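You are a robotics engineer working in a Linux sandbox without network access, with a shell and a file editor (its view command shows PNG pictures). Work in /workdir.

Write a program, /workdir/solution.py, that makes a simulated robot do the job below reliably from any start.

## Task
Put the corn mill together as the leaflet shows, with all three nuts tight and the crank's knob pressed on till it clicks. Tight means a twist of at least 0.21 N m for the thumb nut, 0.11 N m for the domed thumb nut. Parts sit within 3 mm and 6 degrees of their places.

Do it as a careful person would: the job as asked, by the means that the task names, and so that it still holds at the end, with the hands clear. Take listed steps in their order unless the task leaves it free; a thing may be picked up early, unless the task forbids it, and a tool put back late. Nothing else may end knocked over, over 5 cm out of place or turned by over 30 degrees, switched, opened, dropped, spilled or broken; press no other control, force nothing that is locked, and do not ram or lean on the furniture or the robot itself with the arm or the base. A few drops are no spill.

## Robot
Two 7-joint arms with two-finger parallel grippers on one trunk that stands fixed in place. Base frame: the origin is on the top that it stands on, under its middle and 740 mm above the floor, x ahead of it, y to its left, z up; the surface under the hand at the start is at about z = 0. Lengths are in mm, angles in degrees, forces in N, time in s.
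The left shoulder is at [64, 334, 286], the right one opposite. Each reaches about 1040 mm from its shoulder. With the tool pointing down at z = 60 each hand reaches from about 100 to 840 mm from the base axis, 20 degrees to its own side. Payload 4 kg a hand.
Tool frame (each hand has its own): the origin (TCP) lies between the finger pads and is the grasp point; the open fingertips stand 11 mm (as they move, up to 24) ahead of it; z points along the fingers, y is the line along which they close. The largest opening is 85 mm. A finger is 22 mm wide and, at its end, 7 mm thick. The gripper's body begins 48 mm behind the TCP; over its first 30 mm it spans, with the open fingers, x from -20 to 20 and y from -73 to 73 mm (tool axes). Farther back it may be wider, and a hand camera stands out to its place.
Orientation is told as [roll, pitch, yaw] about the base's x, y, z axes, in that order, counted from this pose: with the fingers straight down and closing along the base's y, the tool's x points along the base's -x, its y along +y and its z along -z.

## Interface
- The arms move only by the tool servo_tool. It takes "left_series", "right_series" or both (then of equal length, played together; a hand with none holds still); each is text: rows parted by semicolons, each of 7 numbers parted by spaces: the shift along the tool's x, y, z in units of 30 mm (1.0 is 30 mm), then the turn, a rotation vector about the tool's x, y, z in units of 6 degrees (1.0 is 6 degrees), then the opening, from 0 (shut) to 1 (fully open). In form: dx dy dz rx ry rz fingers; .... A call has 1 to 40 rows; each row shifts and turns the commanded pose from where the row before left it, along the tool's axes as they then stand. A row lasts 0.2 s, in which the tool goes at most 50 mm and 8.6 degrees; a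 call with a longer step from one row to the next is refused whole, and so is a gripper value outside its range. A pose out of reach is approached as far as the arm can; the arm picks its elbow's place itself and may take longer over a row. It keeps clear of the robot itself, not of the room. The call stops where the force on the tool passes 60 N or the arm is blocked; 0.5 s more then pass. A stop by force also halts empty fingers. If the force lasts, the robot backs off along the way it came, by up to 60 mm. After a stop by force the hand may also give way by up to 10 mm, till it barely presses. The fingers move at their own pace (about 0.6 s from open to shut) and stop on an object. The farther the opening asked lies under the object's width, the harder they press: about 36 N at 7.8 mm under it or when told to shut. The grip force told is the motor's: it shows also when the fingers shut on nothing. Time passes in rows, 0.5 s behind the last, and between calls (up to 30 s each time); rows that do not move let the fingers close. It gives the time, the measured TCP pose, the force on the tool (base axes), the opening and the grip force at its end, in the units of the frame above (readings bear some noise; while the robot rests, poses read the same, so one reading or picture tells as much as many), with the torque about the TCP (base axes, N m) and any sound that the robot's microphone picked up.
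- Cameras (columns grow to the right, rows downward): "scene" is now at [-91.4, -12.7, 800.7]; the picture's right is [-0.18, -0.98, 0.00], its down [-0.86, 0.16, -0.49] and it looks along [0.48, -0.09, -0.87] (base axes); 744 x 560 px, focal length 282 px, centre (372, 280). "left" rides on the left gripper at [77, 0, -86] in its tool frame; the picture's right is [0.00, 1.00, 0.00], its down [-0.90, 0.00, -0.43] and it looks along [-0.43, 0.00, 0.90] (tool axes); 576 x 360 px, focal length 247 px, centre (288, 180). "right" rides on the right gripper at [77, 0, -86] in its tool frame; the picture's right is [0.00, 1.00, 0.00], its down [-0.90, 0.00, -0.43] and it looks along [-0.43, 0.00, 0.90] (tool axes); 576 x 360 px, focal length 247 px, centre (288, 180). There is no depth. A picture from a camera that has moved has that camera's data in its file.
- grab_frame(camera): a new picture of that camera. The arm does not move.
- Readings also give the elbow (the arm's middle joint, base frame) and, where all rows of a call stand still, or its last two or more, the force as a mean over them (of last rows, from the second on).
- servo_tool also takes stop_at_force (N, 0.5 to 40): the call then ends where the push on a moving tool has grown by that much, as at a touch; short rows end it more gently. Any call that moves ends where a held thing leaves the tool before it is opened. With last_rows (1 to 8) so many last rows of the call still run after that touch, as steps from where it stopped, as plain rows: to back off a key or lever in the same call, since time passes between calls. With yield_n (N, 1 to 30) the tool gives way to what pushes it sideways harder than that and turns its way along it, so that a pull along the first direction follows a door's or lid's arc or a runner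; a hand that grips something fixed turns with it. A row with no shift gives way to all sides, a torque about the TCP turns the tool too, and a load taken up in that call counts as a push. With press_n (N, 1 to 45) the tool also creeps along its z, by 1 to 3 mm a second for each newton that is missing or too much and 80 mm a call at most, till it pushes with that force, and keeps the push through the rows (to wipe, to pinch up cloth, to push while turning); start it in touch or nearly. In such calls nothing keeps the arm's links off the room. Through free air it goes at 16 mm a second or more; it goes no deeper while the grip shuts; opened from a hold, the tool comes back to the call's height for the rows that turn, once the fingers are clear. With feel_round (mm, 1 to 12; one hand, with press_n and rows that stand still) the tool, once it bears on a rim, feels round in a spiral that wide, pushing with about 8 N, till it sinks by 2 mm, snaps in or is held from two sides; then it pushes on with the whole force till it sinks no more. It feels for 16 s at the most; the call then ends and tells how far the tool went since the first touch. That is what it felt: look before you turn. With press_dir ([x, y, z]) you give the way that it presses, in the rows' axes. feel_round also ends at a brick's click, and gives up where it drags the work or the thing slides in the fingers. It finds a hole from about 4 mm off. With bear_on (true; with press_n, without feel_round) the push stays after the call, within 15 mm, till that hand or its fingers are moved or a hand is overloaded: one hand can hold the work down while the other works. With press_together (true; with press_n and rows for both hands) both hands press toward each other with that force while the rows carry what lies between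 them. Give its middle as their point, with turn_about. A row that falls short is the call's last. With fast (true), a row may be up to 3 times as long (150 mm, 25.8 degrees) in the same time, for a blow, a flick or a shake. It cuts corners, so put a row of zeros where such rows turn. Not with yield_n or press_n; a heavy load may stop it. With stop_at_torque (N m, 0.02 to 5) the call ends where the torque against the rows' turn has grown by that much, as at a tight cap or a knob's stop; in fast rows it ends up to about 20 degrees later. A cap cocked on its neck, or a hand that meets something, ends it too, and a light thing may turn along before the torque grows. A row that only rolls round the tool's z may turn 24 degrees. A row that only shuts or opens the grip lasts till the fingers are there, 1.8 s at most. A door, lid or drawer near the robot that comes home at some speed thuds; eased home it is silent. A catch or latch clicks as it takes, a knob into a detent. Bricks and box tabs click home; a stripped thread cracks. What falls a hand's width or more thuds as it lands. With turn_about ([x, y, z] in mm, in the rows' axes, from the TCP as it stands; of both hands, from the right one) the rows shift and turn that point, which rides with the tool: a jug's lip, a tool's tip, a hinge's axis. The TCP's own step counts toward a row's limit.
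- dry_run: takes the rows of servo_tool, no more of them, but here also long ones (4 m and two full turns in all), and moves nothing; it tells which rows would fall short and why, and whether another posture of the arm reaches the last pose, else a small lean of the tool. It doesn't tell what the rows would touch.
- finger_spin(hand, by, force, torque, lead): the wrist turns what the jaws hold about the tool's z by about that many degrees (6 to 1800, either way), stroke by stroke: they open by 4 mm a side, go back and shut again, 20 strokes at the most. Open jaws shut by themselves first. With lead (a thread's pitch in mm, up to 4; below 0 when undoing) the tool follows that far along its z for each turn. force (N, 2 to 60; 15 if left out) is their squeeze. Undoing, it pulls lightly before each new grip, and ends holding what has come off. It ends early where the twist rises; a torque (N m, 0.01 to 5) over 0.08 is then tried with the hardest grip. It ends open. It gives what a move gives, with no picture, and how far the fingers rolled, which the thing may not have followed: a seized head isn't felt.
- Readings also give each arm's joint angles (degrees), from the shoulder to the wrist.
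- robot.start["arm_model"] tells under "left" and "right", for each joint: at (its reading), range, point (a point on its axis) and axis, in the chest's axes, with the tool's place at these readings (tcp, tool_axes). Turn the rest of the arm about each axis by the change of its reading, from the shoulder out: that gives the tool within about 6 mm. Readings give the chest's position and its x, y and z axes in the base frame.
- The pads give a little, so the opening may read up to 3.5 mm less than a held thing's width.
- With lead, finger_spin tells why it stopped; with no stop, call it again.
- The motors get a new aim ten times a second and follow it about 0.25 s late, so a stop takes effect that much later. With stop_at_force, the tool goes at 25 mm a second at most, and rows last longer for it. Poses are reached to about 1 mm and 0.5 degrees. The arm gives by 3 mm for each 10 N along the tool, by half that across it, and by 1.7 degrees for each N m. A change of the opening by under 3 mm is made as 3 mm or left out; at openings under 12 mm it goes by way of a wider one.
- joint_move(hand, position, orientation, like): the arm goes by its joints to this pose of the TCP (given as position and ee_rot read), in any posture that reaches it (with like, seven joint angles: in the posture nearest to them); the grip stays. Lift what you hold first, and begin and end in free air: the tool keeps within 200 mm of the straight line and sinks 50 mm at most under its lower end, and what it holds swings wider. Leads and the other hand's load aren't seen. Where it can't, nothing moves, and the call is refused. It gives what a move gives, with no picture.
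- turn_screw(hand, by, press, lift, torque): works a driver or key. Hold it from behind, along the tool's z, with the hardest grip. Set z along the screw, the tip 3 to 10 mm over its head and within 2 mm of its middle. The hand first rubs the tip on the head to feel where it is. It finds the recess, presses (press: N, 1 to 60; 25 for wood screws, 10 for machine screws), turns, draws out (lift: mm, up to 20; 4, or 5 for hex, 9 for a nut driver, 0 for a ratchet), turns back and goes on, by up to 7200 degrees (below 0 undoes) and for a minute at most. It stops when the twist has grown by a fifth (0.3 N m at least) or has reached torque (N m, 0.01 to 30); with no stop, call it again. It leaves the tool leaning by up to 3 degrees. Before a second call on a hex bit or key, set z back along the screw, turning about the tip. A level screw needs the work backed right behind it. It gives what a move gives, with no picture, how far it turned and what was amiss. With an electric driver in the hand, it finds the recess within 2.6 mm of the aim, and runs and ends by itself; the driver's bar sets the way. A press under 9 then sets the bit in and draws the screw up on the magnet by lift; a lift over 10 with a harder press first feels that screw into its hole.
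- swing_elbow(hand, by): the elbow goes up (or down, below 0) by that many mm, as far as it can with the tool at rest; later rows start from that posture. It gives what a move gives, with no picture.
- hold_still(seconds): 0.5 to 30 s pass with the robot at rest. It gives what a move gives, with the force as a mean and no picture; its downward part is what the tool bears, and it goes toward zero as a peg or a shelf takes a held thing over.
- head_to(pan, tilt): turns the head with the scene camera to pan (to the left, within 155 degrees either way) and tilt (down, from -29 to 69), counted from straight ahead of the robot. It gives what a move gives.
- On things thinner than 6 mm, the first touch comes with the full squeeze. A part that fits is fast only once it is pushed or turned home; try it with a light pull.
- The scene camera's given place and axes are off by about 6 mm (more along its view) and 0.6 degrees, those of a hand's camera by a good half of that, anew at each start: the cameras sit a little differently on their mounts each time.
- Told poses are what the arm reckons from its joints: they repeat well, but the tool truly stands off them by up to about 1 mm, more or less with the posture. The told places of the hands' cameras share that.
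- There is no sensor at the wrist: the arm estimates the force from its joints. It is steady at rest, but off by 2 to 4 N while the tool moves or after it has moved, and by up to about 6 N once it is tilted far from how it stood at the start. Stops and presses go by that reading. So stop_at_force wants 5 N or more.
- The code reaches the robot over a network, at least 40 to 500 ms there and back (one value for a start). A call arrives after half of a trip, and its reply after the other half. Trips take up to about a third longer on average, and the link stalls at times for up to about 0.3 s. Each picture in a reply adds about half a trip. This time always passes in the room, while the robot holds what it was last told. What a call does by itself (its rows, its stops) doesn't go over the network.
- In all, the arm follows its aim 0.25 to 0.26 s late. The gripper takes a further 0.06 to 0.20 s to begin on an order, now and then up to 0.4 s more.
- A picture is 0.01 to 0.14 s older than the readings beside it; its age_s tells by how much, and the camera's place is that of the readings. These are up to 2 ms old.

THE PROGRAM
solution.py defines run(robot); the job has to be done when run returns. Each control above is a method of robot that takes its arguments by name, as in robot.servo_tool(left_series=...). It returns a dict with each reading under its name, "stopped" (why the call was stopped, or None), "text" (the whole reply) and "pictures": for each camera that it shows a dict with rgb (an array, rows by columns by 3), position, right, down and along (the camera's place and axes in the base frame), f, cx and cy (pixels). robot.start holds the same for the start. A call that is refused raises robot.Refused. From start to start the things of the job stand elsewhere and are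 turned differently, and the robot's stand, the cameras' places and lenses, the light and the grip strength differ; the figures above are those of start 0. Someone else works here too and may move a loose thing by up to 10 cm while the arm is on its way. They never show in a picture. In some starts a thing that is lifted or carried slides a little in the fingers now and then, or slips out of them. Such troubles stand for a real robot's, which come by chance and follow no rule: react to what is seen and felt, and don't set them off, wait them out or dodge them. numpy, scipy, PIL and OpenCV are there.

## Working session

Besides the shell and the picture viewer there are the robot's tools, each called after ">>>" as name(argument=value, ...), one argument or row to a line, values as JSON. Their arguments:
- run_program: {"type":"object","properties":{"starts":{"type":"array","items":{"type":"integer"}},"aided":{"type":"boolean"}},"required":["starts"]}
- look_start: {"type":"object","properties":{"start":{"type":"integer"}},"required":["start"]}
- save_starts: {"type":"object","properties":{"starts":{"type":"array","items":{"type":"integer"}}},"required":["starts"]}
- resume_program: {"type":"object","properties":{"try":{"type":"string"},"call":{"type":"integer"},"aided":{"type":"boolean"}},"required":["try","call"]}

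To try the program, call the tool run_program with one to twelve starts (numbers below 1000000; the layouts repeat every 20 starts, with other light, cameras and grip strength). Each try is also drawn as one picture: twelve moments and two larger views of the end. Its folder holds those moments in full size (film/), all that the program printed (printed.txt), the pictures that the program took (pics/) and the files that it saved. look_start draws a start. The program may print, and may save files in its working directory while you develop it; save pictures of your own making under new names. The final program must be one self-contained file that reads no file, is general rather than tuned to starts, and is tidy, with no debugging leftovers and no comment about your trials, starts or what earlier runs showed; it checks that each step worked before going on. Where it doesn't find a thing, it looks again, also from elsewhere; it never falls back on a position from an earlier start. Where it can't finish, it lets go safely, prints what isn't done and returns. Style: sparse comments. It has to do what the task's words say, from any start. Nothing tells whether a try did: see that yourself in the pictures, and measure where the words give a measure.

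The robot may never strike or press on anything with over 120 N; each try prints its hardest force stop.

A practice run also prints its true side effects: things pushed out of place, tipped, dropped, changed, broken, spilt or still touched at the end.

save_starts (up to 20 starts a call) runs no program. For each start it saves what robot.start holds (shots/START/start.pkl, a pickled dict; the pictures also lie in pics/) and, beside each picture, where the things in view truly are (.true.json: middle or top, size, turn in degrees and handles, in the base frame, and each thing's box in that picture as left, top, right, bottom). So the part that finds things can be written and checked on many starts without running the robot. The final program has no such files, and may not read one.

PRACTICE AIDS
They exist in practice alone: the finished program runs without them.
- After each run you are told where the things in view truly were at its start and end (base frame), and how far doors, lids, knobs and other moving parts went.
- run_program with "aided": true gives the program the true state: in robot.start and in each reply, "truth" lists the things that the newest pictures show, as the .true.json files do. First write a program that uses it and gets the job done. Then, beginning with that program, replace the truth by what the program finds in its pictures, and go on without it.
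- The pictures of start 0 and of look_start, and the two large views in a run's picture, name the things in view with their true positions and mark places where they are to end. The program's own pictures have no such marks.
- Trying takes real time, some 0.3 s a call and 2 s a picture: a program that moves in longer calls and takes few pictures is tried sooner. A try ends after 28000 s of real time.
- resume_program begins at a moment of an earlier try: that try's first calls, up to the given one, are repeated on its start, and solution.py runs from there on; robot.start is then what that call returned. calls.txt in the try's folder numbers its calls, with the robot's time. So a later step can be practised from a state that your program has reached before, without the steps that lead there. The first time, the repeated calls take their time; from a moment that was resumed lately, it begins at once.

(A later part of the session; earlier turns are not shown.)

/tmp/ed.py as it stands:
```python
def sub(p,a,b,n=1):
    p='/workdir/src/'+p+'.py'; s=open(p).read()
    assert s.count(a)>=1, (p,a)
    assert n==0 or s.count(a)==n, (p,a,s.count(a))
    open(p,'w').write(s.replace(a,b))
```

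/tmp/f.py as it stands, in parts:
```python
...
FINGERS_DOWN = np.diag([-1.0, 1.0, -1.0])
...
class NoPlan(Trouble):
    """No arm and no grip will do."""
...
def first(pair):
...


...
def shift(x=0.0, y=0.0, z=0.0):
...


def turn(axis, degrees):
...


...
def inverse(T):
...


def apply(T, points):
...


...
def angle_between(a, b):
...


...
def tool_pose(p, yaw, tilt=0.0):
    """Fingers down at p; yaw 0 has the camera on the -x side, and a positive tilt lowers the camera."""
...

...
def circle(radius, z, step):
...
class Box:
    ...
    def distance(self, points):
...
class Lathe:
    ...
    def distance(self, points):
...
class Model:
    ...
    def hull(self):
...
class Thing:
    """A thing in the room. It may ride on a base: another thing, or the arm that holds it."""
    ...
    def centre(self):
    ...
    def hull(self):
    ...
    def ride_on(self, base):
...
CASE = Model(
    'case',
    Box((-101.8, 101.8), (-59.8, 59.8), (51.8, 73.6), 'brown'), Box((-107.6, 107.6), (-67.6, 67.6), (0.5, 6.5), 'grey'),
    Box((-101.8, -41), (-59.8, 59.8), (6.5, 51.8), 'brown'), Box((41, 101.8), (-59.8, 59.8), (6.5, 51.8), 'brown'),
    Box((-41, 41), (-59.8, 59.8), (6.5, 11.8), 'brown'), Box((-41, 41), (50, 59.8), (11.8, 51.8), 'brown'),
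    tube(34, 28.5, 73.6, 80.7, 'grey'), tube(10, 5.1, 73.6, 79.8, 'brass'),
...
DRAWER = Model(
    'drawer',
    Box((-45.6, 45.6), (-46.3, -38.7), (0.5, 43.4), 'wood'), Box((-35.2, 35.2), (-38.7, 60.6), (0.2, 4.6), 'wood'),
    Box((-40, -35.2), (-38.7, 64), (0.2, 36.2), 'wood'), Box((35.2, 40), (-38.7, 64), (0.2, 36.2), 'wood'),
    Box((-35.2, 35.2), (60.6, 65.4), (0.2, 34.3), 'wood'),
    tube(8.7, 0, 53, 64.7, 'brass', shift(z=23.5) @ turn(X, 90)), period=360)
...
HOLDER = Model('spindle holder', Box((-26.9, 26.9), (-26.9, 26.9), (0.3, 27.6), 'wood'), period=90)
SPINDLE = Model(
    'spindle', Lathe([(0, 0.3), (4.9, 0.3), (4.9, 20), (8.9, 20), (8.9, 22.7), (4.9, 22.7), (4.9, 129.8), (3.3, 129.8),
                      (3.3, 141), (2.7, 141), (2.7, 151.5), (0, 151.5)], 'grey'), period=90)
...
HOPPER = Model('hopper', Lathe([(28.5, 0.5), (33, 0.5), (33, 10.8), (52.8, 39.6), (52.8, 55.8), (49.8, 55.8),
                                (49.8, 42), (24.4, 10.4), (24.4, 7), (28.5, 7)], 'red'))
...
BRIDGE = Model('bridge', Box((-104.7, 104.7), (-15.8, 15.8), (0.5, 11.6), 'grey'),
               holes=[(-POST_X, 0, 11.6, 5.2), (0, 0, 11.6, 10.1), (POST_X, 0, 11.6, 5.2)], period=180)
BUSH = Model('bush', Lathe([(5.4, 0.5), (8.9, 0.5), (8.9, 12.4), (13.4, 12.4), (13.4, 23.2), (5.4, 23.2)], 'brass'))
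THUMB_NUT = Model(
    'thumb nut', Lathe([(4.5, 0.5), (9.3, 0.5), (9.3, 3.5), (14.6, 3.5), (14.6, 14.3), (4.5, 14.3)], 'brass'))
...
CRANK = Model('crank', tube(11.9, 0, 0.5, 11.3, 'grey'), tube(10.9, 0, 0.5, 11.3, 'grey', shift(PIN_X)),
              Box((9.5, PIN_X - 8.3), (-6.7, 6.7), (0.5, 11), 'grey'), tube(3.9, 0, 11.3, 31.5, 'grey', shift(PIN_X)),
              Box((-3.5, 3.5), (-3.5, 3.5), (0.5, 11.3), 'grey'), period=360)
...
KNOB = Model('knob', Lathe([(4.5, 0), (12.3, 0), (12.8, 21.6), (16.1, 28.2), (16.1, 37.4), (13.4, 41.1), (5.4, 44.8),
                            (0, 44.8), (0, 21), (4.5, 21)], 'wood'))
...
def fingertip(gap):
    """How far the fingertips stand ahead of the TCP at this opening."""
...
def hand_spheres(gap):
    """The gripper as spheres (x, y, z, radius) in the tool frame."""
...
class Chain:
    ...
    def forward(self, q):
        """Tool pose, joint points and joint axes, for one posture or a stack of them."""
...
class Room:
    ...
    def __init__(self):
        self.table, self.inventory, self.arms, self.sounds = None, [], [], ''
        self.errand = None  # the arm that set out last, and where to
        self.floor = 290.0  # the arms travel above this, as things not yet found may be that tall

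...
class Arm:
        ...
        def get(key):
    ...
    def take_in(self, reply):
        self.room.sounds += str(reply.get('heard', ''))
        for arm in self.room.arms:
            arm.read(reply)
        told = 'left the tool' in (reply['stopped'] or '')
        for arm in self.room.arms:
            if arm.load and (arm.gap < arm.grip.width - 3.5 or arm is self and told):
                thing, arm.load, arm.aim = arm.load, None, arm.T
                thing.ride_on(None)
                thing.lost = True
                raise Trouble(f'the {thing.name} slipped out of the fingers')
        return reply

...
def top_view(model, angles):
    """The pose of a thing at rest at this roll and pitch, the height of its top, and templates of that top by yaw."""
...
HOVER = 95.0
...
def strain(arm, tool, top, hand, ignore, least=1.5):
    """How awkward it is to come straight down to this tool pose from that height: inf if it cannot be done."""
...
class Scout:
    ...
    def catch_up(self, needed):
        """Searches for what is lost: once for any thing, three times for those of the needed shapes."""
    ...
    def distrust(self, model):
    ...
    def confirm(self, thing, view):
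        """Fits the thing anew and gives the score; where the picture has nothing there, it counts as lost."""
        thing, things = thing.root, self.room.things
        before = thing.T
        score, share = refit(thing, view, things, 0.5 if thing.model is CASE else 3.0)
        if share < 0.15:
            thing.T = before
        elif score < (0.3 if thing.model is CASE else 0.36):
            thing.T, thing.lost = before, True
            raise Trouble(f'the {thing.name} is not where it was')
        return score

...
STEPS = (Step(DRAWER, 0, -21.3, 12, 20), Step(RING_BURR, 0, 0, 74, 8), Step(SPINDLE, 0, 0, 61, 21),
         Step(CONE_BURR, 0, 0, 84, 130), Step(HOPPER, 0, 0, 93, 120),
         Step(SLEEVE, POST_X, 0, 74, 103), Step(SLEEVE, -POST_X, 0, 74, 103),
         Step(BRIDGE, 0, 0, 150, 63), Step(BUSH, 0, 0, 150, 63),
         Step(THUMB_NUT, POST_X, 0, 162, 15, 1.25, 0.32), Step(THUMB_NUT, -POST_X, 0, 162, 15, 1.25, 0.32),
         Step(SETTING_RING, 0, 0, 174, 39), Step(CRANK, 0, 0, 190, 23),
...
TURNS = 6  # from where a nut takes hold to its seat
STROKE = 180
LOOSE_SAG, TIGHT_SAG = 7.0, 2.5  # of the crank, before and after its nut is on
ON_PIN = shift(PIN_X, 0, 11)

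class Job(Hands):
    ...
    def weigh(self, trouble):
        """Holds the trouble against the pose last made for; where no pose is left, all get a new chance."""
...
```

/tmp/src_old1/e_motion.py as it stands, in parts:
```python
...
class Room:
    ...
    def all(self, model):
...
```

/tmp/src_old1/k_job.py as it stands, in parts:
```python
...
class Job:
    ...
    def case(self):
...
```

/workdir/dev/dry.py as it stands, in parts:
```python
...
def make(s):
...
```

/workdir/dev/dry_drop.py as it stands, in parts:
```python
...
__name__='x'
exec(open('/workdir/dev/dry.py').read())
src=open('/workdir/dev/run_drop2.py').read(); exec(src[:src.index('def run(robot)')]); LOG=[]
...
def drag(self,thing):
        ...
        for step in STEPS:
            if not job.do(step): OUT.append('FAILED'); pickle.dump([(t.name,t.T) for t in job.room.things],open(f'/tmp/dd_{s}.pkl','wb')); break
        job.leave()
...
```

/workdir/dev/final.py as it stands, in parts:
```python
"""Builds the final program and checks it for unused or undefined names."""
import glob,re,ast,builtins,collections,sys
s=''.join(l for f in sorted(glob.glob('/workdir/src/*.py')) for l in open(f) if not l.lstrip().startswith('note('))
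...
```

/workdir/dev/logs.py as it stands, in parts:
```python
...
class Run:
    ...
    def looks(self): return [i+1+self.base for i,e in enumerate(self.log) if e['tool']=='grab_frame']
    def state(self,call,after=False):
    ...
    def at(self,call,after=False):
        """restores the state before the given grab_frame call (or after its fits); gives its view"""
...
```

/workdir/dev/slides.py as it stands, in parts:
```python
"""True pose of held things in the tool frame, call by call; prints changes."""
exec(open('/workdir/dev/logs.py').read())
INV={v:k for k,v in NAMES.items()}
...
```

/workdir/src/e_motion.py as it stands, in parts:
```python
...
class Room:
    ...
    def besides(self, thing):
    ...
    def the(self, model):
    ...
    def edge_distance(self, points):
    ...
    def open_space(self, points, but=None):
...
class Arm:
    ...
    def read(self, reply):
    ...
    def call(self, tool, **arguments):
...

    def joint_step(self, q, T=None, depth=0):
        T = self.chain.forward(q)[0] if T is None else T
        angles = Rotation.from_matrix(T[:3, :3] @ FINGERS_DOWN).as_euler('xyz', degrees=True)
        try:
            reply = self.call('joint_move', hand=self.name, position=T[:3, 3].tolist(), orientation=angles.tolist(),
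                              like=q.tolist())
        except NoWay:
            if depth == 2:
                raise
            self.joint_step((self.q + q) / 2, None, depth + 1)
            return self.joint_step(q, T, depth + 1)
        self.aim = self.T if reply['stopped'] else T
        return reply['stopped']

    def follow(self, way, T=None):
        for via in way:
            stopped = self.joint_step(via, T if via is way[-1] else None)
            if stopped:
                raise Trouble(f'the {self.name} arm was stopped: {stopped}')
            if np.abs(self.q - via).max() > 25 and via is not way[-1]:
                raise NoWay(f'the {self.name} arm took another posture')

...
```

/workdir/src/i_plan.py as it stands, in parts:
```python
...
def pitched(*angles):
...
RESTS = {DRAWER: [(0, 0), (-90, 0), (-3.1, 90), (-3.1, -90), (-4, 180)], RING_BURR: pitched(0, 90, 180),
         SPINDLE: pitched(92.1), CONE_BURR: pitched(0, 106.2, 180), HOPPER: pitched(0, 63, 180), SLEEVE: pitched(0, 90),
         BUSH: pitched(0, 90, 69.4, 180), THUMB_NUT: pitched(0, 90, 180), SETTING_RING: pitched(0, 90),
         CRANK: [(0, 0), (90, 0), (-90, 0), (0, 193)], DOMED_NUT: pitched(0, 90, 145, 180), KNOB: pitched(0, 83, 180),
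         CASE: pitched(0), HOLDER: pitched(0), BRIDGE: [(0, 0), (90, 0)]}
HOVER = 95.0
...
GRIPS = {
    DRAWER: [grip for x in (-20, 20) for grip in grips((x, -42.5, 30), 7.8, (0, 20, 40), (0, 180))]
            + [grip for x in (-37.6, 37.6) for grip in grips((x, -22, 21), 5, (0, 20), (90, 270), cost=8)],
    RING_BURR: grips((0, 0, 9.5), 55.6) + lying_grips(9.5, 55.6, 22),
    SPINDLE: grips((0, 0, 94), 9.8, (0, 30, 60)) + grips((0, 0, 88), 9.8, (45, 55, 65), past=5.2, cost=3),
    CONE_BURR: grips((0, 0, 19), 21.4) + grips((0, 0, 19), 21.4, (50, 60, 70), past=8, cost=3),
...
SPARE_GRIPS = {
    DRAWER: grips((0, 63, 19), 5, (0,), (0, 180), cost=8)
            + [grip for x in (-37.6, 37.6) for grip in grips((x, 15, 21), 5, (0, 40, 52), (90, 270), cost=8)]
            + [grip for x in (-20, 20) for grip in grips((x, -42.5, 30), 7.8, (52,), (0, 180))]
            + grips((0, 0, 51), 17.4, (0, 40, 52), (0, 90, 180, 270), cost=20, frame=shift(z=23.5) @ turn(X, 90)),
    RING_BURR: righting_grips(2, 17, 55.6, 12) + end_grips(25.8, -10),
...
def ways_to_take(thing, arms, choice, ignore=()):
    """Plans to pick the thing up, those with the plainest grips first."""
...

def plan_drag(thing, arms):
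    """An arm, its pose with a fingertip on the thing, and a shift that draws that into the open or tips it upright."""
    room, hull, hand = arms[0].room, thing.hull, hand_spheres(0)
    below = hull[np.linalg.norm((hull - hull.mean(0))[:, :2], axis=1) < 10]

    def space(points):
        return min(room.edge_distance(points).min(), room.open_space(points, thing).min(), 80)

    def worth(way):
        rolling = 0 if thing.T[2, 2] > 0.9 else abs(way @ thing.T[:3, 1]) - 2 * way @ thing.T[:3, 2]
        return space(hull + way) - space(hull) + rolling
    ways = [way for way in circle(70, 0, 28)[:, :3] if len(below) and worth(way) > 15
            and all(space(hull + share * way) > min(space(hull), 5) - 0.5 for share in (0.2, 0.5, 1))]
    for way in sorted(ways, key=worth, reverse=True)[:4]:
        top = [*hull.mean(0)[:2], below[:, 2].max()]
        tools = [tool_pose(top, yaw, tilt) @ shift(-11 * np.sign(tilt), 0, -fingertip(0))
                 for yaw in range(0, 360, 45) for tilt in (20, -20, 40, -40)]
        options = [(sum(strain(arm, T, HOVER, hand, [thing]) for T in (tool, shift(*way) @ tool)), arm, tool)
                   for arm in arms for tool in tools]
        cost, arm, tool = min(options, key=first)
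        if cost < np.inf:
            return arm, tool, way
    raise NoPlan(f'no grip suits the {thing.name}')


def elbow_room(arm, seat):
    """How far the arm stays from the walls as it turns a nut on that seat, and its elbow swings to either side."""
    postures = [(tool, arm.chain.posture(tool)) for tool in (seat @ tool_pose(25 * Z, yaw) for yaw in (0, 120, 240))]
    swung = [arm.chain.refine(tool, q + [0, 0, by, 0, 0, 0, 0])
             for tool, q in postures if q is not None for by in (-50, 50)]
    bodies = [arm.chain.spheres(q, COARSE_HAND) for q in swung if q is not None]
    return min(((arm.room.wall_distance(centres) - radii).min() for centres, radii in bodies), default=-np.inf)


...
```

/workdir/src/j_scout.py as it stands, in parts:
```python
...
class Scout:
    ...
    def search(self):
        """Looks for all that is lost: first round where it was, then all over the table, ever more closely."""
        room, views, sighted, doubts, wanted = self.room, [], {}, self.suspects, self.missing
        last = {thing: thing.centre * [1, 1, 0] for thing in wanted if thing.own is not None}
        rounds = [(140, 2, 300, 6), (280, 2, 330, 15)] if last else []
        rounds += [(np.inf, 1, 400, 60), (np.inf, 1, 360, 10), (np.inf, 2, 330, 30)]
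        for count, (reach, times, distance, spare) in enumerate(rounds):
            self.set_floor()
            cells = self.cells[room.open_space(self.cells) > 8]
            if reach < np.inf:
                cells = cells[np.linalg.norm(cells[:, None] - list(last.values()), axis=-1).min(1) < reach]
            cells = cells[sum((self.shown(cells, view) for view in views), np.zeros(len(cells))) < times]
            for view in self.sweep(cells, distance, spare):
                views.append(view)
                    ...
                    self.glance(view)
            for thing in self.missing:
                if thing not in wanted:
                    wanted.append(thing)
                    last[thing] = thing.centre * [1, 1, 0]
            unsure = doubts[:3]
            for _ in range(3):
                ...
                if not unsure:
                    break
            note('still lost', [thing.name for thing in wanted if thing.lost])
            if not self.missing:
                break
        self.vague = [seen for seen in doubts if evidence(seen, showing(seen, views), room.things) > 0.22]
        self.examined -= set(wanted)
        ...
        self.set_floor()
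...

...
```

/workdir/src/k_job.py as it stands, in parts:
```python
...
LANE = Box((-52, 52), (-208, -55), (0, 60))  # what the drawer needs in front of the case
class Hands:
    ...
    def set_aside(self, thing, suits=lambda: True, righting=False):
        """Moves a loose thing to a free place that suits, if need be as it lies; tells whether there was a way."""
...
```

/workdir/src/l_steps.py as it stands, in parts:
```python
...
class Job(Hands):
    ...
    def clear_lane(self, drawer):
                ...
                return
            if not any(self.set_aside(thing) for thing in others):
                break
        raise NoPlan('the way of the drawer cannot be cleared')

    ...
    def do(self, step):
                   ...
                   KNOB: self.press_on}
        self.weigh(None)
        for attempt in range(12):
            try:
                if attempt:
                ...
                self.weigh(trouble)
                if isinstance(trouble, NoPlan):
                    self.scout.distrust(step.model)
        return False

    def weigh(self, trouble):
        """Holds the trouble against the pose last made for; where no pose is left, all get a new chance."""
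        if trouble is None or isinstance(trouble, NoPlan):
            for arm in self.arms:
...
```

```bash
cd /workdir; export OMP_NUM_THREADS=1 OPENBLAS_NUM_THREADS=1; cat > /tmp/e1.py <<'EOF'
exec(open('/tmp/ed.py').read())
s=open('/workdir/src/e_motion.py').read()
a=s.index("    def joint_step(")
b=s.index("    def follow(")
new='''    def joint_step(self, q, T=None, depth=0):
        """Goes to the posture; in halves where the robot refuses, or would leave a way that bows or sinks so far."""
        T = self.chain.forward(q)[0] if T is None else T
        angles = Rotation.from_matrix(T[:3, :3] @ FINGERS_DOWN).as_euler('xyz', degrees=True)
        path = self.chain.forward(np.linspace(self.q, q, 9))[0][:, :3, 3]
        bow = np.linalg.norm(path - np.linspace(path[0], path[-1], 9), axis=1).max()
        if depth > 2 or bow < 130 and path[:, 2].min() > path[[0, -1], 2].min() - 35:
            try:
                reply = self.call('joint_move', hand=self.name, position=T[:3, 3].tolist(),
                                  orientation=angles.tolist(), like=q.tolist())
                self.aim = self.T if reply['stopped'] else T
                return reply['stopped']
            except NoWay:
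                if depth > 1:
                    raise
        return self.joint_step((self.q + q) / 2, None, depth + 1) or self.joint_step(q, T, depth + 1)

'''
open('/workdir/src/e_motion.py','w').write(s[:a]+new+s[b:])
EOF
python /tmp/e1.py
cat > /tmp/pd.py <<'EOF'
__name__='x'
exec(open('/workdir/dev/dry.py').read())
np.set_printoptions(precision=0,suppress=True,linewidth=170)
def load(s,name):
    sim,job=make(s%20); st=pickle.load(open(f'/tmp/dd_{s}.pkl','rb'))
    for t,(n,T) in zip(job.room.things,st):
        assert t.name==n
        t.base,t.own=None,T
    for t in job.room.things:
        if t.hull[:,2].min()>8 or t.model is DRAWER and np.linalg.norm(t.centre-job.case.centre)<70: t.ride_on(job.case)
    return job,job.room.the(name)
CASES=[(48,SPINDLE),(60,SPINDLE),(25,SPINDLE),(63,SPINDLE),(70,CRANK),(23,KNOB),(44,BRIDGE),(78,DRAWER)]
if sys.argv[1]=='why':
  for s,m in CASES:
    job,thing=load(s,m); room=job.room; hull=thing.hull; hand=hand_spheres(0)
    print(s,m.name,thing.centre,sorted((round(o.distance(hull).min()),o.name) for o in room.besides(thing))[:3],'edge',room.edge_distance(hull).min().round())
    def space(points): return min(room.edge_distance(points).min(), room.open_space(points, thing).min(), 80)
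    W=circle(70,0,28)[:,:3]
    print('  below',(np.linalg.norm((hull - hull.mean(0))[:, :2], axis=1) < 10).sum(),' gain',np.array([space(hull+w)-space(hull) for w in W]),'ok',np.array([all(space(hull + share * w) > min(space(hull), 5) - 0.5 for share in (0.2, 0.5, 1)) for w in W])*1)
    top=[*hull.mean(0)[:2],hull[np.linalg.norm((hull - hull.mean(0))[:, :2], axis=1) < 12][:,2].max()]
    tools = [tool_pose(top, yaw, tilt) @ shift(-11 * np.sign(tilt), 0, -fingertip(0)) for yaw in range(0, 360, 45) for tilt in (20, -20, 40, -40)]
    print('  tools',sum(strain(a,T,HOVER,hand,[thing])<np.inf for a in job.arms for T in tools))
EOF
time python /tmp/pd.py why
cat > /tmp/c2.py <<'EOF'
exec(open('/workdir/dev/logs.py').read())
np.set_printoptions(precision=0,suppress=True,linewidth=170)
r=Run('022_start132'); r.state(96); job=r.job; room=r.room
thing=min((t for t in room.loose if t.model is THUMB_NUT),key=lambda t:np.linalg.norm(t.centre-[278,-228,10])); hull=thing.hull;hand=hand_spheres(0)
print(thing.centre,apply(inverse(job.case.T),thing.centre),sorted((round(o.distance(hull).min()),o.name) for o in room.besides(thing))[:3])
def space(points): return min(room.edge_distance(points).min(), room.open_space(points, thing).min(), 80)
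W=circle(70,0,28)[:,:3]
print(' gain',np.array([space(hull+w)-space(hull) for w in W]),'ok',np.array([all(space(hull + share * w) > min(space(hull), 5) - 0.5 for share in (0.2, 0.5, 1)) for w in W])*1)
top=[*hull.mean(0)[:2],hull[:,2].max()]
tools = [tool_pose(top, yaw, tilt) @ shift(-11 * np.sign(tilt), 0, -fingertip(0)) for yaw in range(0, 360, 45) for tilt in (20, -20, 40, -40)]
print('  tools',sum(strain(a,T,HOVER,hand,[thing])<np.inf for a in job.arms for T in tools))
print([ (t.name) for t in room.loose if t.model is not DRAWER and LANE.distance(apply(inverse(job.case.T), t.hull)).min() < 3])
EOF
python /tmp/c2.py; grep "DROP\|TROUBLE\|COMPARE th\|set aside\|drag\|DRAG\|FAILED" runs/022_start132/notes.txt | grep -A14 "=== step 10\|DROP thumb" | cut -c1-190 | head -24
```

```text
48 spindle [279. 444.  84.] [(-13, 'spindle holder'), (80, 'cone burr'), (125, 'sleeve')] edge 215.0
  below 115  gain [43. 47. 40. 30. 39. 47. 40. 36. 43. 47. 40. 36. 43. 47. 40. 36.] ok [1 1 1 1 1 1 1 1 1 1 1 1 1 1 1 1]
  tools 26
60 spindle [287. 338.  84.] [(-13, 'spindle holder'), (73, 'cone burr'), (93, 'sleeve')] edge 170.0
  below 115  gain [40. 47. 43. 36. 40. 47. 43. 36. 40. 47. 43. 36. 40. 30. 23. 36.] ok [1 1 1 1 1 1 1 1 1 1 1 1 1 1 1 1]
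  tools 30
25 spindle [226. 349.  84.] [(-13, 'spindle holder'), (82, 'sleeve'), (124, 'sleeve')] edge 215.0
  below 115  gain [38. 33. 37. 39. 46. 45. 37. 39. 46. 45. 37. 39. 46. 45. 37. 39.] ok [1 1 1 1 1 1 1 1 1 1 1 1 1 1 1 1]
  tools 24
63 spindle [455. 462.  84.] [(-13, 'spindle holder'), (56, 'sleeve'), (65, 'cone burr')] edge 154.0
  below 115  gain [47. 42. 36. 41. 47. 42. 21. 18. 39. 29. 12. 21. 46. 38. 36. 41.] ok [1 1 1 1 1 1 1 1 1 1 1 1 1 1 1 1]
  tools 28
[ 278. -228.   15.] [ 42. -76.  15.] [(0, 'case'), (58, 'domed nut'), (75, 'setting ring')]
 gain [-19.  -2.  -2.  -2.  -1.  12.  36.  54.  35.  10.  -3.  15.   7.  -4. -13. -22.] ok [0 0 0 0 0 1 1 1 1 1 0 1 1 0 0 0]
  tools 0
['thumb nut']
[1173 4863s] DROP thumb nut near 137.08 [ 363.44 -360.2   145.6 ]
[1175 4867s] TROUBLE dropped on purpose
[1183 4884s] COMPARE thumb nut found belief [ 393.8 -392.2    6.9] [-0.  0. -1.] truth [395.0, -392.0, 8.0] 180 -131.0 [0.0, 15.0]
[1183 4884s] set aside thumb nut [309.36  68.54  14.6 ] [-1.  0.  0.]
[1216 4972s] COMPARE thumb nut found belief [317.78  69.08  14.39] [-1.  0.  0.] truth [317.0, 69.0, 15.0] 90 -90.0 [-4.0, 33.0]
[1216 4972s] set aside thumb nut [316.76  68.54   0.  ] [0. 0. 1.]
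[1301 5294s] TROUBLE no grip suits the thumb nut
[1380 5569s] COMPARE thumb nut lost belief [ 279.32 -228.99    6.9 ] [-0.  0. -1.] truth [279.0, -228.0, 11.0] 37 -175.0 [-4.0, 27.0]
[1380 5569s] TROUBLE the thumb nut is not to be found
[1489 6027s] COMPARE thumb nut lost belief [ 275.72 -228.68   14.39] [-1.  0.  0.] truth [279.0, -228.0, 11.0] 37 -175.0 [-4.0, 27.0]
[1489 6027s] TROUBLE no grip suits the thumb nut
[1557 6352s] COMPARE thumb nut found belief [ 281.92 -238.27   14.39] [-1.  0.  0.] truth [279.0, -228.0, 11.0] 37 -175.0 [-4.0, 27.0]
[1557 6352s] TROUBLE no grip suits the thumb nut
[1631 6620s] COMPARE thumb nut lost belief [ 281.92 -238.27   14.39] [-1.  0.  0.] truth [279.0, -228.0, 11.0] 37 -175.0 [-4.0, 27.0]
[1631 6620s] TROUBLE the thumb nut is not to be foundTraceback (most recent call last):
  File "/tmp/pd.py", line 15, in <module>
    job,thing=load(s,m); room=job.room; hull=thing.hull; hand=hand_spheres(0)
              ~~~~^^^^^
  File "/tmp/pd.py", line 7, in load
    assert t.name==n
           ^^^^^^^^^
AssertionError

real	0m5.639s
user	0m5.471s
sys	0m0.135s
```

```bash
cd /workdir; export OMP_NUM_THREADS=1 OPENBLAS_NUM_THREADS=1; cat > /tmp/e1.py <<'EOF'
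exec(open('/tmp/ed.py').read())
s=open('/workdir/src/i_plan.py').read()
a=s.index("def plan_drag(")
b=s.index("def elbow_room(")
new='''def touches(thing):
    """Poses of the shut hand with a fingertip on the thing, and how little each is liked; the best first."""
    hull, middle, found = thing.hull, thing.hull.mean(0), []
    along = np.linalg.eigh(np.cov(hull[:, :2].T))[1][:, 1] * thing.model.radius
    for share in (0, 0.35, -0.35, 0.7, -0.7) if thing.model.radius > 35 else (0,):
        spot = middle[:2] + share * along
        heights = hull[np.linalg.norm(hull[:, :2] - spot, axis=1) < 10, 2]
        for yaw, tilt in itertools.product(range(0, 360, 20), (0, 20, -20, 40, -40, 60, -60)) if len(heights) else ():
            tool = tool_pose([*spot, heights.max()], yaw, tilt) @ shift(-11 * np.sign(tilt), 0, -fingertip(0))
            found.append((abs(abs(tilt) - 30) // 20 + 5 * abs(share), tool))
    return sorted(found, key=first)


def plan_drag(thing, arms):
    """An arm, its pose with a fingertip on the thing, and a shift that draws that into the open or tips it upright."""
    room, hull, hand = arms[0].room, thing.hull, hand_spheres(0)

    def space(points):
        return min(room.edge_distance(points).min(), room.open_space(points, thing).min(), 80)

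    def worth(way):
        rolling = 0 if thing.T[2, 2] > 0.9 else abs(way @ thing.T[:3, 1]) - 2 * way @ thing.T[:3, 2]
        return space(hull + way) - space(hull) + rolling
    ways = [way for way in np.vstack([circle(70, 0, 28), circle(40, 0, 16)])[:, :3]
            if max(worth(way), space(hull + way) - space(hull)) > 10
            and all(space(hull + share * way) > min(space(hull), 5) - 0.5 for share in (0.2, 0.5, 1))]
    ways.sort(key=worth, reverse=True)
    for _, tools in itertools.groupby(touches(thing) if ways else (), key=first):
        starts = [(strain(arm, tool, HOVER, hand, [thing]), arm, tool) for _, tool in tools for arm in arms]
        for way, (cost, arm, tool) in itertools.product(ways[:8], sorted(starts, key=first)[:6]):
            if cost < np.inf and all(strain(arm, shift(*share * way) @ tool, HOVER, hand, [thing]) < np.inf
                                     for share in (0.5, 1)):
                return arm, tool, way
    raise NoPlan(f'no grip suits the {thing.name}')


'''
open('/workdir/src/i_plan.py','w').write(s[:a]+new+s[b:])
sub('i_plan',"DOMED_NUT: pitched(0, 90, 145, 180), KNOB: pitched(0, 83, 180),\n         CASE: pitched(0), HOLDER: pitched(0), BRIDGE: [(0, 0), (90, 0)]}",
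 "DOMED_NUT: pitched(0, 90, 145, 180),\n         KNOB: pitched(0, 83, 180, 152), CASE: pitched(0), HOLDER: pitched(0), BRIDGE: [(0, 0), (90, 0)]}")
sub('l_steps','''            if not any(self.set_aside(thing) for thing in others):
                break
''','''            if not any(self.set_aside(thing) for thing in others):
                self.drag(others[0])
''')
sub('l_steps','''        self.weigh(None)
        for attempt in range(12):
''','''        dead_ends = 0
        self.weigh(None)
        for attempt in range(12):
''')
sub('l_steps','''                if isinstance(trouble, NoPlan):
                    self.scout.distrust(step.model)
        return False
''','''                if isinstance(trouble, NoPlan):
                    dead_ends += 1
                    if dead_ends == 5:
                        break
                    self.scout.distrust(step.model)
        return False
''')
sub('j_scout','''        last = {thing: thing.centre * [1, 1, 0] for thing in wanted if thing.own is not None}
''','''        last = {thing: Thing(thing.model, thing.T) for thing in wanted if thing.own is not None}
''')
sub('j_scout','''                cells = cells[np.linalg.norm(cells[:, None] - list(last.values()), axis=-1).min(1) < reach]
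''','''                places = [thing.centre * [1, 1, 0] for thing in last.values()]
                cells = cells[np.linalg.norm(cells[:, None] - places, axis=-1).min(1) < reach]
''')
sub('j_scout','''                    last[thing] = thing.centre * [1, 1, 0]
''','''                    last[thing] = Thing(thing.model, thing.T)
''')
sub('j_scout','''        self.vague = [seen for seen in doubts''','''        for thing in self.missing:
            thing.own = last[thing].T if thing in last else None
        self.vague = [seen for seen in doubts''')
EOF
python /tmp/e1.py; python /tmp/c2.py | head -1
cat > /tmp/pd.py <<'EOF'
__name__='x'
exec(open('/workdir/dev/dry.py').read())
np.set_printoptions(precision=0,suppress=True,linewidth=170)
ok=collections.Counter() if 'collections' in globals() else __import__('collections').Counter()
for s in map(int,sys.argv[1:]):
    rnd=np.random.default_rng(s)
    for m,near,rest in ((SPINDLE,HOLDER,0),(THUMB_NUT,CASE,1),(BUSH,CASE,0),(CRANK,CASE,0),(KNOB,CASE,1)):
        sim,job=make(s%20); room=job.room; t=room.the(m); o=room.the(near)
        k=[x.model for x in STEPS].index(m)
        for st in STEPS[:k]:
            p=next(x for x in room.inventory if x.model is st.model and x.base is not job.case); p.base,p.own,p.lost=job.case,st.seat,False
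        t.base,t.lost=None,False
        for n in range(5000):
            t.own=shift(*o.centre[:2]+rnd.uniform(-1,1,2)*(o.model.radius+t.model.radius))@turn(Z,rnd.uniform(0,360))@top_view(m,RESTS[m][rest])[0]
            if .3<o.distance(t.hull).min()<5 and room.open_space(t.hull,t).min()>.3 and room.edge_distance(t.hull).min()>1: break
        t0=time.time(); take=next(ways_to_take(t,job.arms,GRIPS[m]+SPARE_GRIPS[m]),None); r='take'
        if take is None:
            try: a,T,w=plan_drag(t,job.arms); r='drag %.0f'%angle_between(T[:3,2],-Z)
            except NoPlan: r='NONE'
        print(s,m.name,r,'%.1fs'%(time.time()-t0),end=' | ',flush=True)
    print()
EOF
(timeout 100 python /tmp/pd.py 0 2 4 6 8 10 12 > /tmp/p0.txt 2>&1 &); timeout 100 python /tmp/pd.py 1 3 5 7 9 11 13 > /tmp/p1.txt 2>&1; sleep 3; cat /tmp/p0.txt /tmp/p1.txt
cat >> /tmp/c2.py <<'EOF'
a,T,w=plan_drag(thing,job.arms); print(a.name,angle_between(T[:3,2],-Z),w)
EOF
python /tmp/c2.py | tail -1
```

```text
[ 278. -228.   15.] [ 42. -76.  15.] [(0, 'case'), (58, 'domed nut'), (75, 'setting ring')]
0 spindle drag 40 0.9s | 0 thumb nut take 0.0s | 0 bush take 0.2s | 0 crank take 0.0s | 0 knob take 0.2s | 
2 spindle take 0.0s | 2 thumb nut NONE 1.9s | 2 bush take 0.5s | 2 crank NONE 0.3s | 2 knob take 0.0s | 
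4 spindle drag 40 0.7s | 4 thumb nut take 0.0s | 4 bush take 0.5s | 4 crank take 0.0s | 4 knob take 0.2s | 
6 spindle take 0.0s | 6 thumb nut take 0.0s | 6 bush take 0.6s | 6 crank take 0.2s | 6 knob drag 20 1.6s | 
8 spindle drag 40 0.8s | 8 thumb nut take 0.3s | 8 bush NONE 5.4s | 8 crank take 0.0s | 8 knob take 0.2s | 
10 spindle NONE 0.3s | 10 thumb nut take 0.2s | 10 bush take 0.5s | 10 crank take 0.1s | 10 knob drag 20 1.5s | 
12 spindle NONE 0.2s | 12 thumb nut NONE 2.2s | 1 spindle drag 20 1.0s | 1 thumb nut take 0.1s | 1 bush take 0.5s | 1 crank take 0.0s | 1 knob take 0.0s | 
3 spindle take 0.0s | 3 thumb nut take 0.0s | 3 bush take 2.5s | 3 crank take 0.0s | 3 knob NONE 2.1s | 
5 spindle take 0.0s | 5 thumb nut take 0.3s | 5 bush take 0.5s | 5 crank take 0.0s | 5 knob take 0.1s | 
7 spindle drag 20 1.0s | 7 thumb nut NONE 2.2s | 7 bush take 0.6s | 7 crank take 0.0s | 7 knob take 0.2s | 
9 spindle drag 40 0.7s | 9 thumb nut take 0.0s | 9 bush take 0.6s | 9 crank take 0.2s | 9 knob take 0.2s | 
11 spindle drag 40 0.8s | 11 thumb nut take 0.2s | 11 bush take 0.5s | 11 crank take 0.0s | 11 knob take 0.0s | 
13 spindle take 0.0s | 13 thumb nut take 0.2s | 13 bush take 0.5s | 13 crank take 0.1s | 13 knob take 0.0s | 
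left 59.99999999999999 [ -0. -70.   0.]
```

```bash
cd /workdir; export OMP_NUM_THREADS=1 OPENBLAS_NUM_THREADS=1; cat > /tmp/w.py <<'EOF'
import pickle,numpy as np,glob
for d in ['022_start141','022_start134','022_start132']+[p.split('/')[-1] for p in sorted(glob.glob('/workdir/runs/019*'))[:3]]:
    f=open(f'/workdir/runs/{d}/calls.pkl','rb'); W=[];K=[]
    while True:
        try: e=pickle.load(f)
        except Exception: break
        W.append(e['wall']); K.append(e['tool'])
    W=np.array(W); K=np.array(K); dur=W[:,1]-W[:,0]
    print(d,len(W),'total %.0f min, in calls %.0f, between %.0f'%((W[-1,1]-W[0,0])/60,dur.sum()/60,(W[1:,0]-W[:-1,1]).sum()/60),{k:'%d %.0fmin'%((K==k).sum(),dur[K==k].sum()/60) for k in set(K)})
EOF
python /tmp/w.py; pgrep -af dry_drop; grep -h -B3 -A1 "TROUBLE the hopper is not where\|fingers missed the hopper\|fingers missed the cone" runs/022_start137/notes.txt runs/022_start138/notes.txt runs/022_start139/notes.txt | grep -v glance | cut -c1-170 | head -60
```

```text
022_start141 872 total 74 min, in calls 56, between 17 {np.str_('grab_frame'): '152 3min', np.str_('joint_move'): '194 13min', np.str_('servo_tool'): '460 22min', np.str_('finger_spin'): '43 18min', np.str_('hold_still'): '23 0min'}
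022_start134 998 total 86 min, in calls 64, between 22 {np.str_('grab_frame'): '163 3min', np.str_('joint_move'): '197 13min', np.str_('servo_tool'): '566 28min', np.str_('finger_spin'): '44 20min', np.str_('hold_still'): '28 0min'}
022_start132 2212 total 270 min, in calls 126, between 144 {np.str_('grab_frame'): '671 12min', np.str_('joint_move'): '1000 76min', np.str_('servo_tool'): '491 24min', np.str_('finger_spin'): '27 13min', np.str_('hold_still'): '23 1min'}
019_start50 618 total 52 min, in calls 46, between 6 {np.str_('grab_frame'): '102 2min', np.str_('joint_move'): '96 6min', np.str_('servo_tool'): '362 18min', np.str_('finger_spin'): '42 19min', np.str_('hold_still'): '16 0min'}
019_start51 686 total 56 min, in calls 50, between 6 {np.str_('grab_frame'): '107 2min', np.str_('joint_move'): '127 8min', np.str_('servo_tool'): '390 19min', np.str_('finger_spin'): '45 22min', np.str_('hold_still'): '17 0min'}
019_start52 736 total 49 min, in calls 42, between 7 {np.str_('grab_frame'): '165 3min', np.str_('joint_move'): '220 14min', np.str_('servo_tool'): '306 12min', np.str_('finger_spin'): '30 13min', np.str_('hold_still'): '15 0min'}
[394 947s] reach for hopper left -122 45.33
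[397 960s] confirm hopper 0.51 0.69 [0.15 1.76 0.  ] 0.0
[399 962s] confirm hopper 0.35 0.88 [-0.2  -0.38  0.  ] 0.0
[399 962s] TROUBLE the hopper is not where it was
[404 975s] swept 85 1 0.0
--
[409 990s] reach for hopper left -122 47.36
[413 1004s] confirm hopper 0.52 0.7 [ 0.26 -2.4   0.  ] 0.0
[415 1006s] confirm hopper 0.34 0.88 [-0.41  1.84  0.  ] -0.0
[415 1006s] TROUBLE the hopper is not where it was
[418 1012s] swept 88 1 2.5
--
[422 1022s] reach for hopper left -122 51.0
[425 1032s] confirm hopper 0.5 0.69 [-1.18  1.9   0.  ] 0.0
[427 1034s] confirm hopper 0.33 0.88 [ 1.02 -1.13  0.  ] -0.0
[427 1034s] TROUBLE the hopper is not where it was
[431 1046s] swept 85 1 0.5
--
[469 1140s] confirm hopper 0.63 1.0 [ 0.84 -0.65  0.  ] 0.23
[472 1146s] gripped 0.0 4.8 20.5 [-1.4  1.6  3.8]
[473 1147s] TROUBLE the fingers missed the hopper
[477 1155s] swept 129 1 4.5
--
[274 620s] gripped 0.0 4.8 18.4 [1.1 2.  1.5]
[275 621s] TROUBLE the fingers missed the hopper
[279 629s] swept 113 1 5.5
--
[63 261s] confirm hopper 0.65 1.0 [-1.21 -0.57  0.  ] -0.0
[63 261s] rivals []
[65 263s] confirm hopper 0.05 0.93 [ 0.52 -0.78  0.  ] -0.0
[65 263s] TROUBLE the hopper is not where it was
[69 273s] swept 121 1 3.0
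--
[435 1139s] gripped 38.0 21.4 43.4 [ 1.4 -2.8  1.1]
[436 1140s] TROUBLE the fingers missed the cone burr
[439 1154s]    >> servo_tool heard: thud
--
[454 1192s] confirm cone burr 0.59 1.0 [ 0.18 -0.33  0.  ] 0.08
[457 1196s] gripped 36.9 21.4 43.6 [ 1.2 -1.9  1.5]
[458 1197s] TROUBLE the fingers missed the cone burr
[464 1208s] swept 123 2 1.5
--
[477 1240s] confirm cone burr 0.58 1.0 [-0.32 -0.52  0.  ] 0.09
[480 1244s] gripped 36.9 21.4 44.2 [ 1.8 -2.6  1.3]
[481 1246s] TROUBLE the fingers missed the cone burr
[487 1256s] swept 123 2 1.5
```

```bash
cd /workdir; export OMP_NUM_THREADS=1 OPENBLAS_NUM_THREADS=1; cat > /tmp/e1.py <<'EOF'
exec(open('/tmp/ed.py').read())
sub('l_steps','''        dead_ends = 0
        self.weigh(None)
''','''        began = self.room.time
        self.weigh(None)
''')
sub('l_steps','''                if isinstance(trouble, NoPlan):
                    dead_ends += 1
                    if dead_ends == 5:
                        break
                    self.scout.distrust(step.model)
''','''                if self.room.time > began + PATIENCE:
                    break
                if isinstance(trouble, NoPlan):
                    self.scout.distrust(step.model)
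''')
sub('l_steps',"STROKE = 180\n","STROKE = 180\nPATIENCE = 1200  # seconds on one step, after which no new try is begun\n")
sub('e_motion',"self.table, self.inventory, self.arms, self.sounds = None, [], [], ''","self.table, self.inventory, self.arms, self.sounds, self.time = None, [], [], '', 0.0")
sub('e_motion',"        self.room.sounds += str(reply.get('heard', ''))\n","        self.room.sounds += str(reply.get('heard', ''))\n        self.room.time = float(reply.get('time', self.room.time))\n")
sub('j_scout',"score < (0.3 if thing.model is CASE else 0.36)","score < (0.3 if thing.model in (CASE, HOPPER) else 0.36)")
EOF
python /tmp/e1.py; python dev/final.py /tmp/f.py
cat > /tmp/s.py <<'EOF'
exec(open('/workdir/dev/logs.py').read())
import time
np.set_printoptions(precision=1,suppress=True,linewidth=170)
def note(*a):
    if a[0] in('found','still lost'): print('  ',*a[:5])
def replay(name,lo,hi,what,k=0,searches=0):
    r=Run(name); L=[c for c in r.looks() if lo<c<=hi]; views=[r.at(c) for c in L]; r.state(L[0]); sc=r.job.scout; sc.surveyed=True
    t=r.thing(what,k); chunks=[views]
    if searches: sc.searches={t:searches}
    sc.sweep=lambda *a:chunks.pop() if chunks else []; sc.look_closely=lambda *a:None; sc.glance=lambda v:None
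    t0=time.time(); c0=t.centre; print(name,len(views),[x.name for x in sc.missing],c0); sc.catch_up([t.model])
    print('  ->',t.lost,t.centre,t.T[2,:3],[(x.name,x.lost,x.centre) for x in r.room.inventory if x.model is KNOB],'%.0fs'%(time.time()-t0))
replay('022_start133',1395,1436,'knob')
replay('022_start133',375,400,'thumb nut',1)
replay('022_start133',375,400,'thumb nut',1,1)
EOF
(timeout 170 python dev/dry.py 13 > /tmp/d0.txt 2>&1; timeout 100 python dev/dry.py 19 >> /tmp/d0.txt 2>&1 ) & timeout 200 python /tmp/s.py; wait; cat /tmp/d0.txt
```

```text
unused local eye in edges 123
undefined set() long [] lines 2431 comments 38
022_start133 15 ['knob'] [686.7 478.8  15.3]
   found knob 0.6842611710331089 [ 323.2 -530.5   22.8] -0.8829475928589273
   still lost []
  -> False [ 323.2 -530.5   22.8] [-0.5  0.  -0.9] [('knob', False, array([ 323.2, -530.5,   22.8]))] 14s
022_start133 8 ['thumb nut'] [ 242.8 -349.3  145.1]
   still lost ['thumb nut']
   still lost ['thumb nut']
   still lost ['thumb nut']
   still lost ['thumb nut']
   still lost ['thumb nut']
  -> True [ 242.8 -349.3  145.1] [-0.1 -0.   1. ] [('knob', np.False_, array([ 230.5, -371. ,   15.3]))] 7s
022_start133 8 ['thumb nut'] [ 242.8 -349.3  145.1]
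   found crank 0.618315807328986 [ 323.5 -359.6   16. ] 0.9999999999999998
   found knob 0.8006619417391695 [ 334.6 -515.3   15.3] 0.12186934340514753
   found thumb nut 0.6186723656720592 [ 229.8 -369.6    7.4] 0.9999999999999999
   found crank 0.6180479816219009 [ 323.5 -359.6   16. ] 1.0
   found knob 0.8006559209505347 [ 334.6 -515.2   15.3] 0.12186934340514755
   found thumb nut 0.6196313775053419 [ 229.8 -369.6    7.4] 0.9999999999999999
   found crank 0.6183672114100401 [ 323.5 -359.6   16. ] 1.0
   found knob 0.800426389884436 [ 334.6 -515.3   15.3] 0.12186934340514757
   found thumb nut 0.6195368890690006 [ 229.8 -369.6    7.4] 0.9999999999999999
   still lost []
  -> False [ 229.8 -369.6    7.4] [0. 0. 1.] [('knob', False, array([ 334.6, -515.3,   15.3]))] 52s
13 [] 65s 94 4957 high 3/38 drawe:l0/2 ring :l0/3 spind:r0/13 cone :r30/11 hoppe:l45/16 sleev:r0/1 sleev:r0/1 bridg:r0/2 bush:r0/1 thumb:l0/8 thumb:r0/1 setti:r15/9 <crank yaw 0> crank:l-15/8 <fork right 24.2 45> <set aside domed nut [0. 0. 1.]> domed:r0/3 domed:l0/4 <set aside knob [-1.   0.   0.1]> knob:r0/37 <set aside knob [0. 0. 1.]> knob:r-45/10 knob:r0/1
19 [] 54s 79 4396 high 1/33 <set aside hopper [0. 0. 1.]> hoppe:r0/3 drawe:l20/13 ring :l30/18 spind:l0/4 cone :l30/11 hoppe:l45/17 sleev:l0/4 sleev:l0/1 bridg:r0/3 bush:l0/1 thumb:l0/5 thumb:l0/5 setti:l0/1 <crank yaw 0> crank:l0/4 <fork right 21.5 45> domed:l0/2 <set aside knob [0. 0. 1.]> knob:l55/18 knob:l0/1
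```

```bash
cd /workdir; python dev/final.py; cp solution.py old/final023.py; rm -rf old/src023; cp -r src old/src023; head -30 solution.py; grep -n "print(\|open(\|truth\|#" solution.py | cut -c1-150; pgrep -af python | head
```

```text
unused local eye in edges 123
undefined set() long [] lines 2431 comments 38
"""Puts the corn mill together, step by step as its leaflet shows."""
import contextlib
import functools
import itertools
import math

import cv2
import numpy as np
from scipy.spatial.transform import Rotation

X, Y, Z = np.eye(3)
FINGERS_DOWN = np.diag([-1.0, 1.0, -1.0])
FULL_GAP = 85.3


class Trouble(Exception):
    """A step did not work out."""


class NoWay(Trouble):
    """An arm cannot get somewhere; nothing has been touched."""


class NoPlan(Trouble):
    """No arm and no grip will do."""


# ---------------------------------------------------------------- geometry

def first(pair):
28:# ---------------------------------------------------------------- geometry
96:# ---------------------------------------------------------------- solids
97:# An edge is a set of rows (point, tangent).
277:# ---------------------------------------------------------------- the parts, each upright on z = 0
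278:# Rims are drawn at the middle of their bevels.
328:# ---------------------------------------------------------------- the arm's shape
409:        if q is not None and abs(q[6]) > self.limits[6, 1] - 15:  # the elbow swings out to relieve the wrist
430:# ---------------------------------------------------------------- room and motion
452:        self.errand = None  # the arm that set out last, and where to
453:        self.floor = 290.0  # the arms travel above this, as things not yet found may be that tall
673:        def cost(way):  # a load is carried low
789:# ---------------------------------------------------------------- pictures
840:        tint = 0.45 * np.tanh((tint - np.percentile(tint, 25)) / 0.15)  # steel differs from the table only by this
997:# ---------------------------------------------------------------- finding things
999:# Log red and log blue over green, counted from the table's: the two ends of a look's range, and its width.
1037:    if model.look == 'grey' and level:  # steel mirrors the table, except on top
1151:        if view in close:  # from close by, the camera's own error shows
1266:    if load.model is DRAWER:  # it is held off its middle
1310:# ---------------------------------------------------------------- choosing grips
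1316:# How each part can come to rest, as roll and pitch; the handiest way first.
1368:# Grips that put a part on the mill, and those that only move it about on the table.
1418:    corner = 2.6 * abs(tool[2, 0] * tool[2, 2])  # by which a slanting pad stands out of its spheres
1562:# ---------------------------------------------------------------- looking around
1564:# Things that may be taken for each other are told apart together; the big ones come first.
1610:        self.suspects = []  # sightings that led nowhere; the next search takes only close-ups for them
1611:        self.vague = []  # what the last search sighted but could not make out
1669:                if last:  # a falling part may have knocked others away
1721:        for thing, other in itertools.product(due, self.room.loose):  # it may lie where another is thought to be
1860:# ---------------------------------------------------------------- handling parts
1862:LANE = Box((-52, 52), (-208, -55), (0, 60))  # what the drawer needs in front of the case
1954:                if check or place[2, 2] < 0.99:  # it may have rolled or toppled
2137:# ---------------------------------------------------------------- the job
2153:TURNS = 6  # from where a nut takes hold to its seat
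2155:PATIENCE = 1200  # seconds on one step, after which no new try is begun
2156:LOOSE_SAG, TIGHT_SAG = 7.0, 2.5  # of the crank, before and after its nut is on
2279:            if (arm.T - start @ arm.grip.T)[2, 3] > 2.4:  # let go on top of its stud, it would fall
2325:        crank.own = hanging(yaw - 2, TIGHT_SAG)  # the nut has taken it along through the fork's play
2355:        for push in range(10, 45, 6):  # the pin leans outward under the push
2395:                print(f'{step.model.name}: {trouble}')
2431:    print(f'Not fitted: {", ".join(step.model.name for step in steps)}.' if steps else 'The mill is put together.')
```

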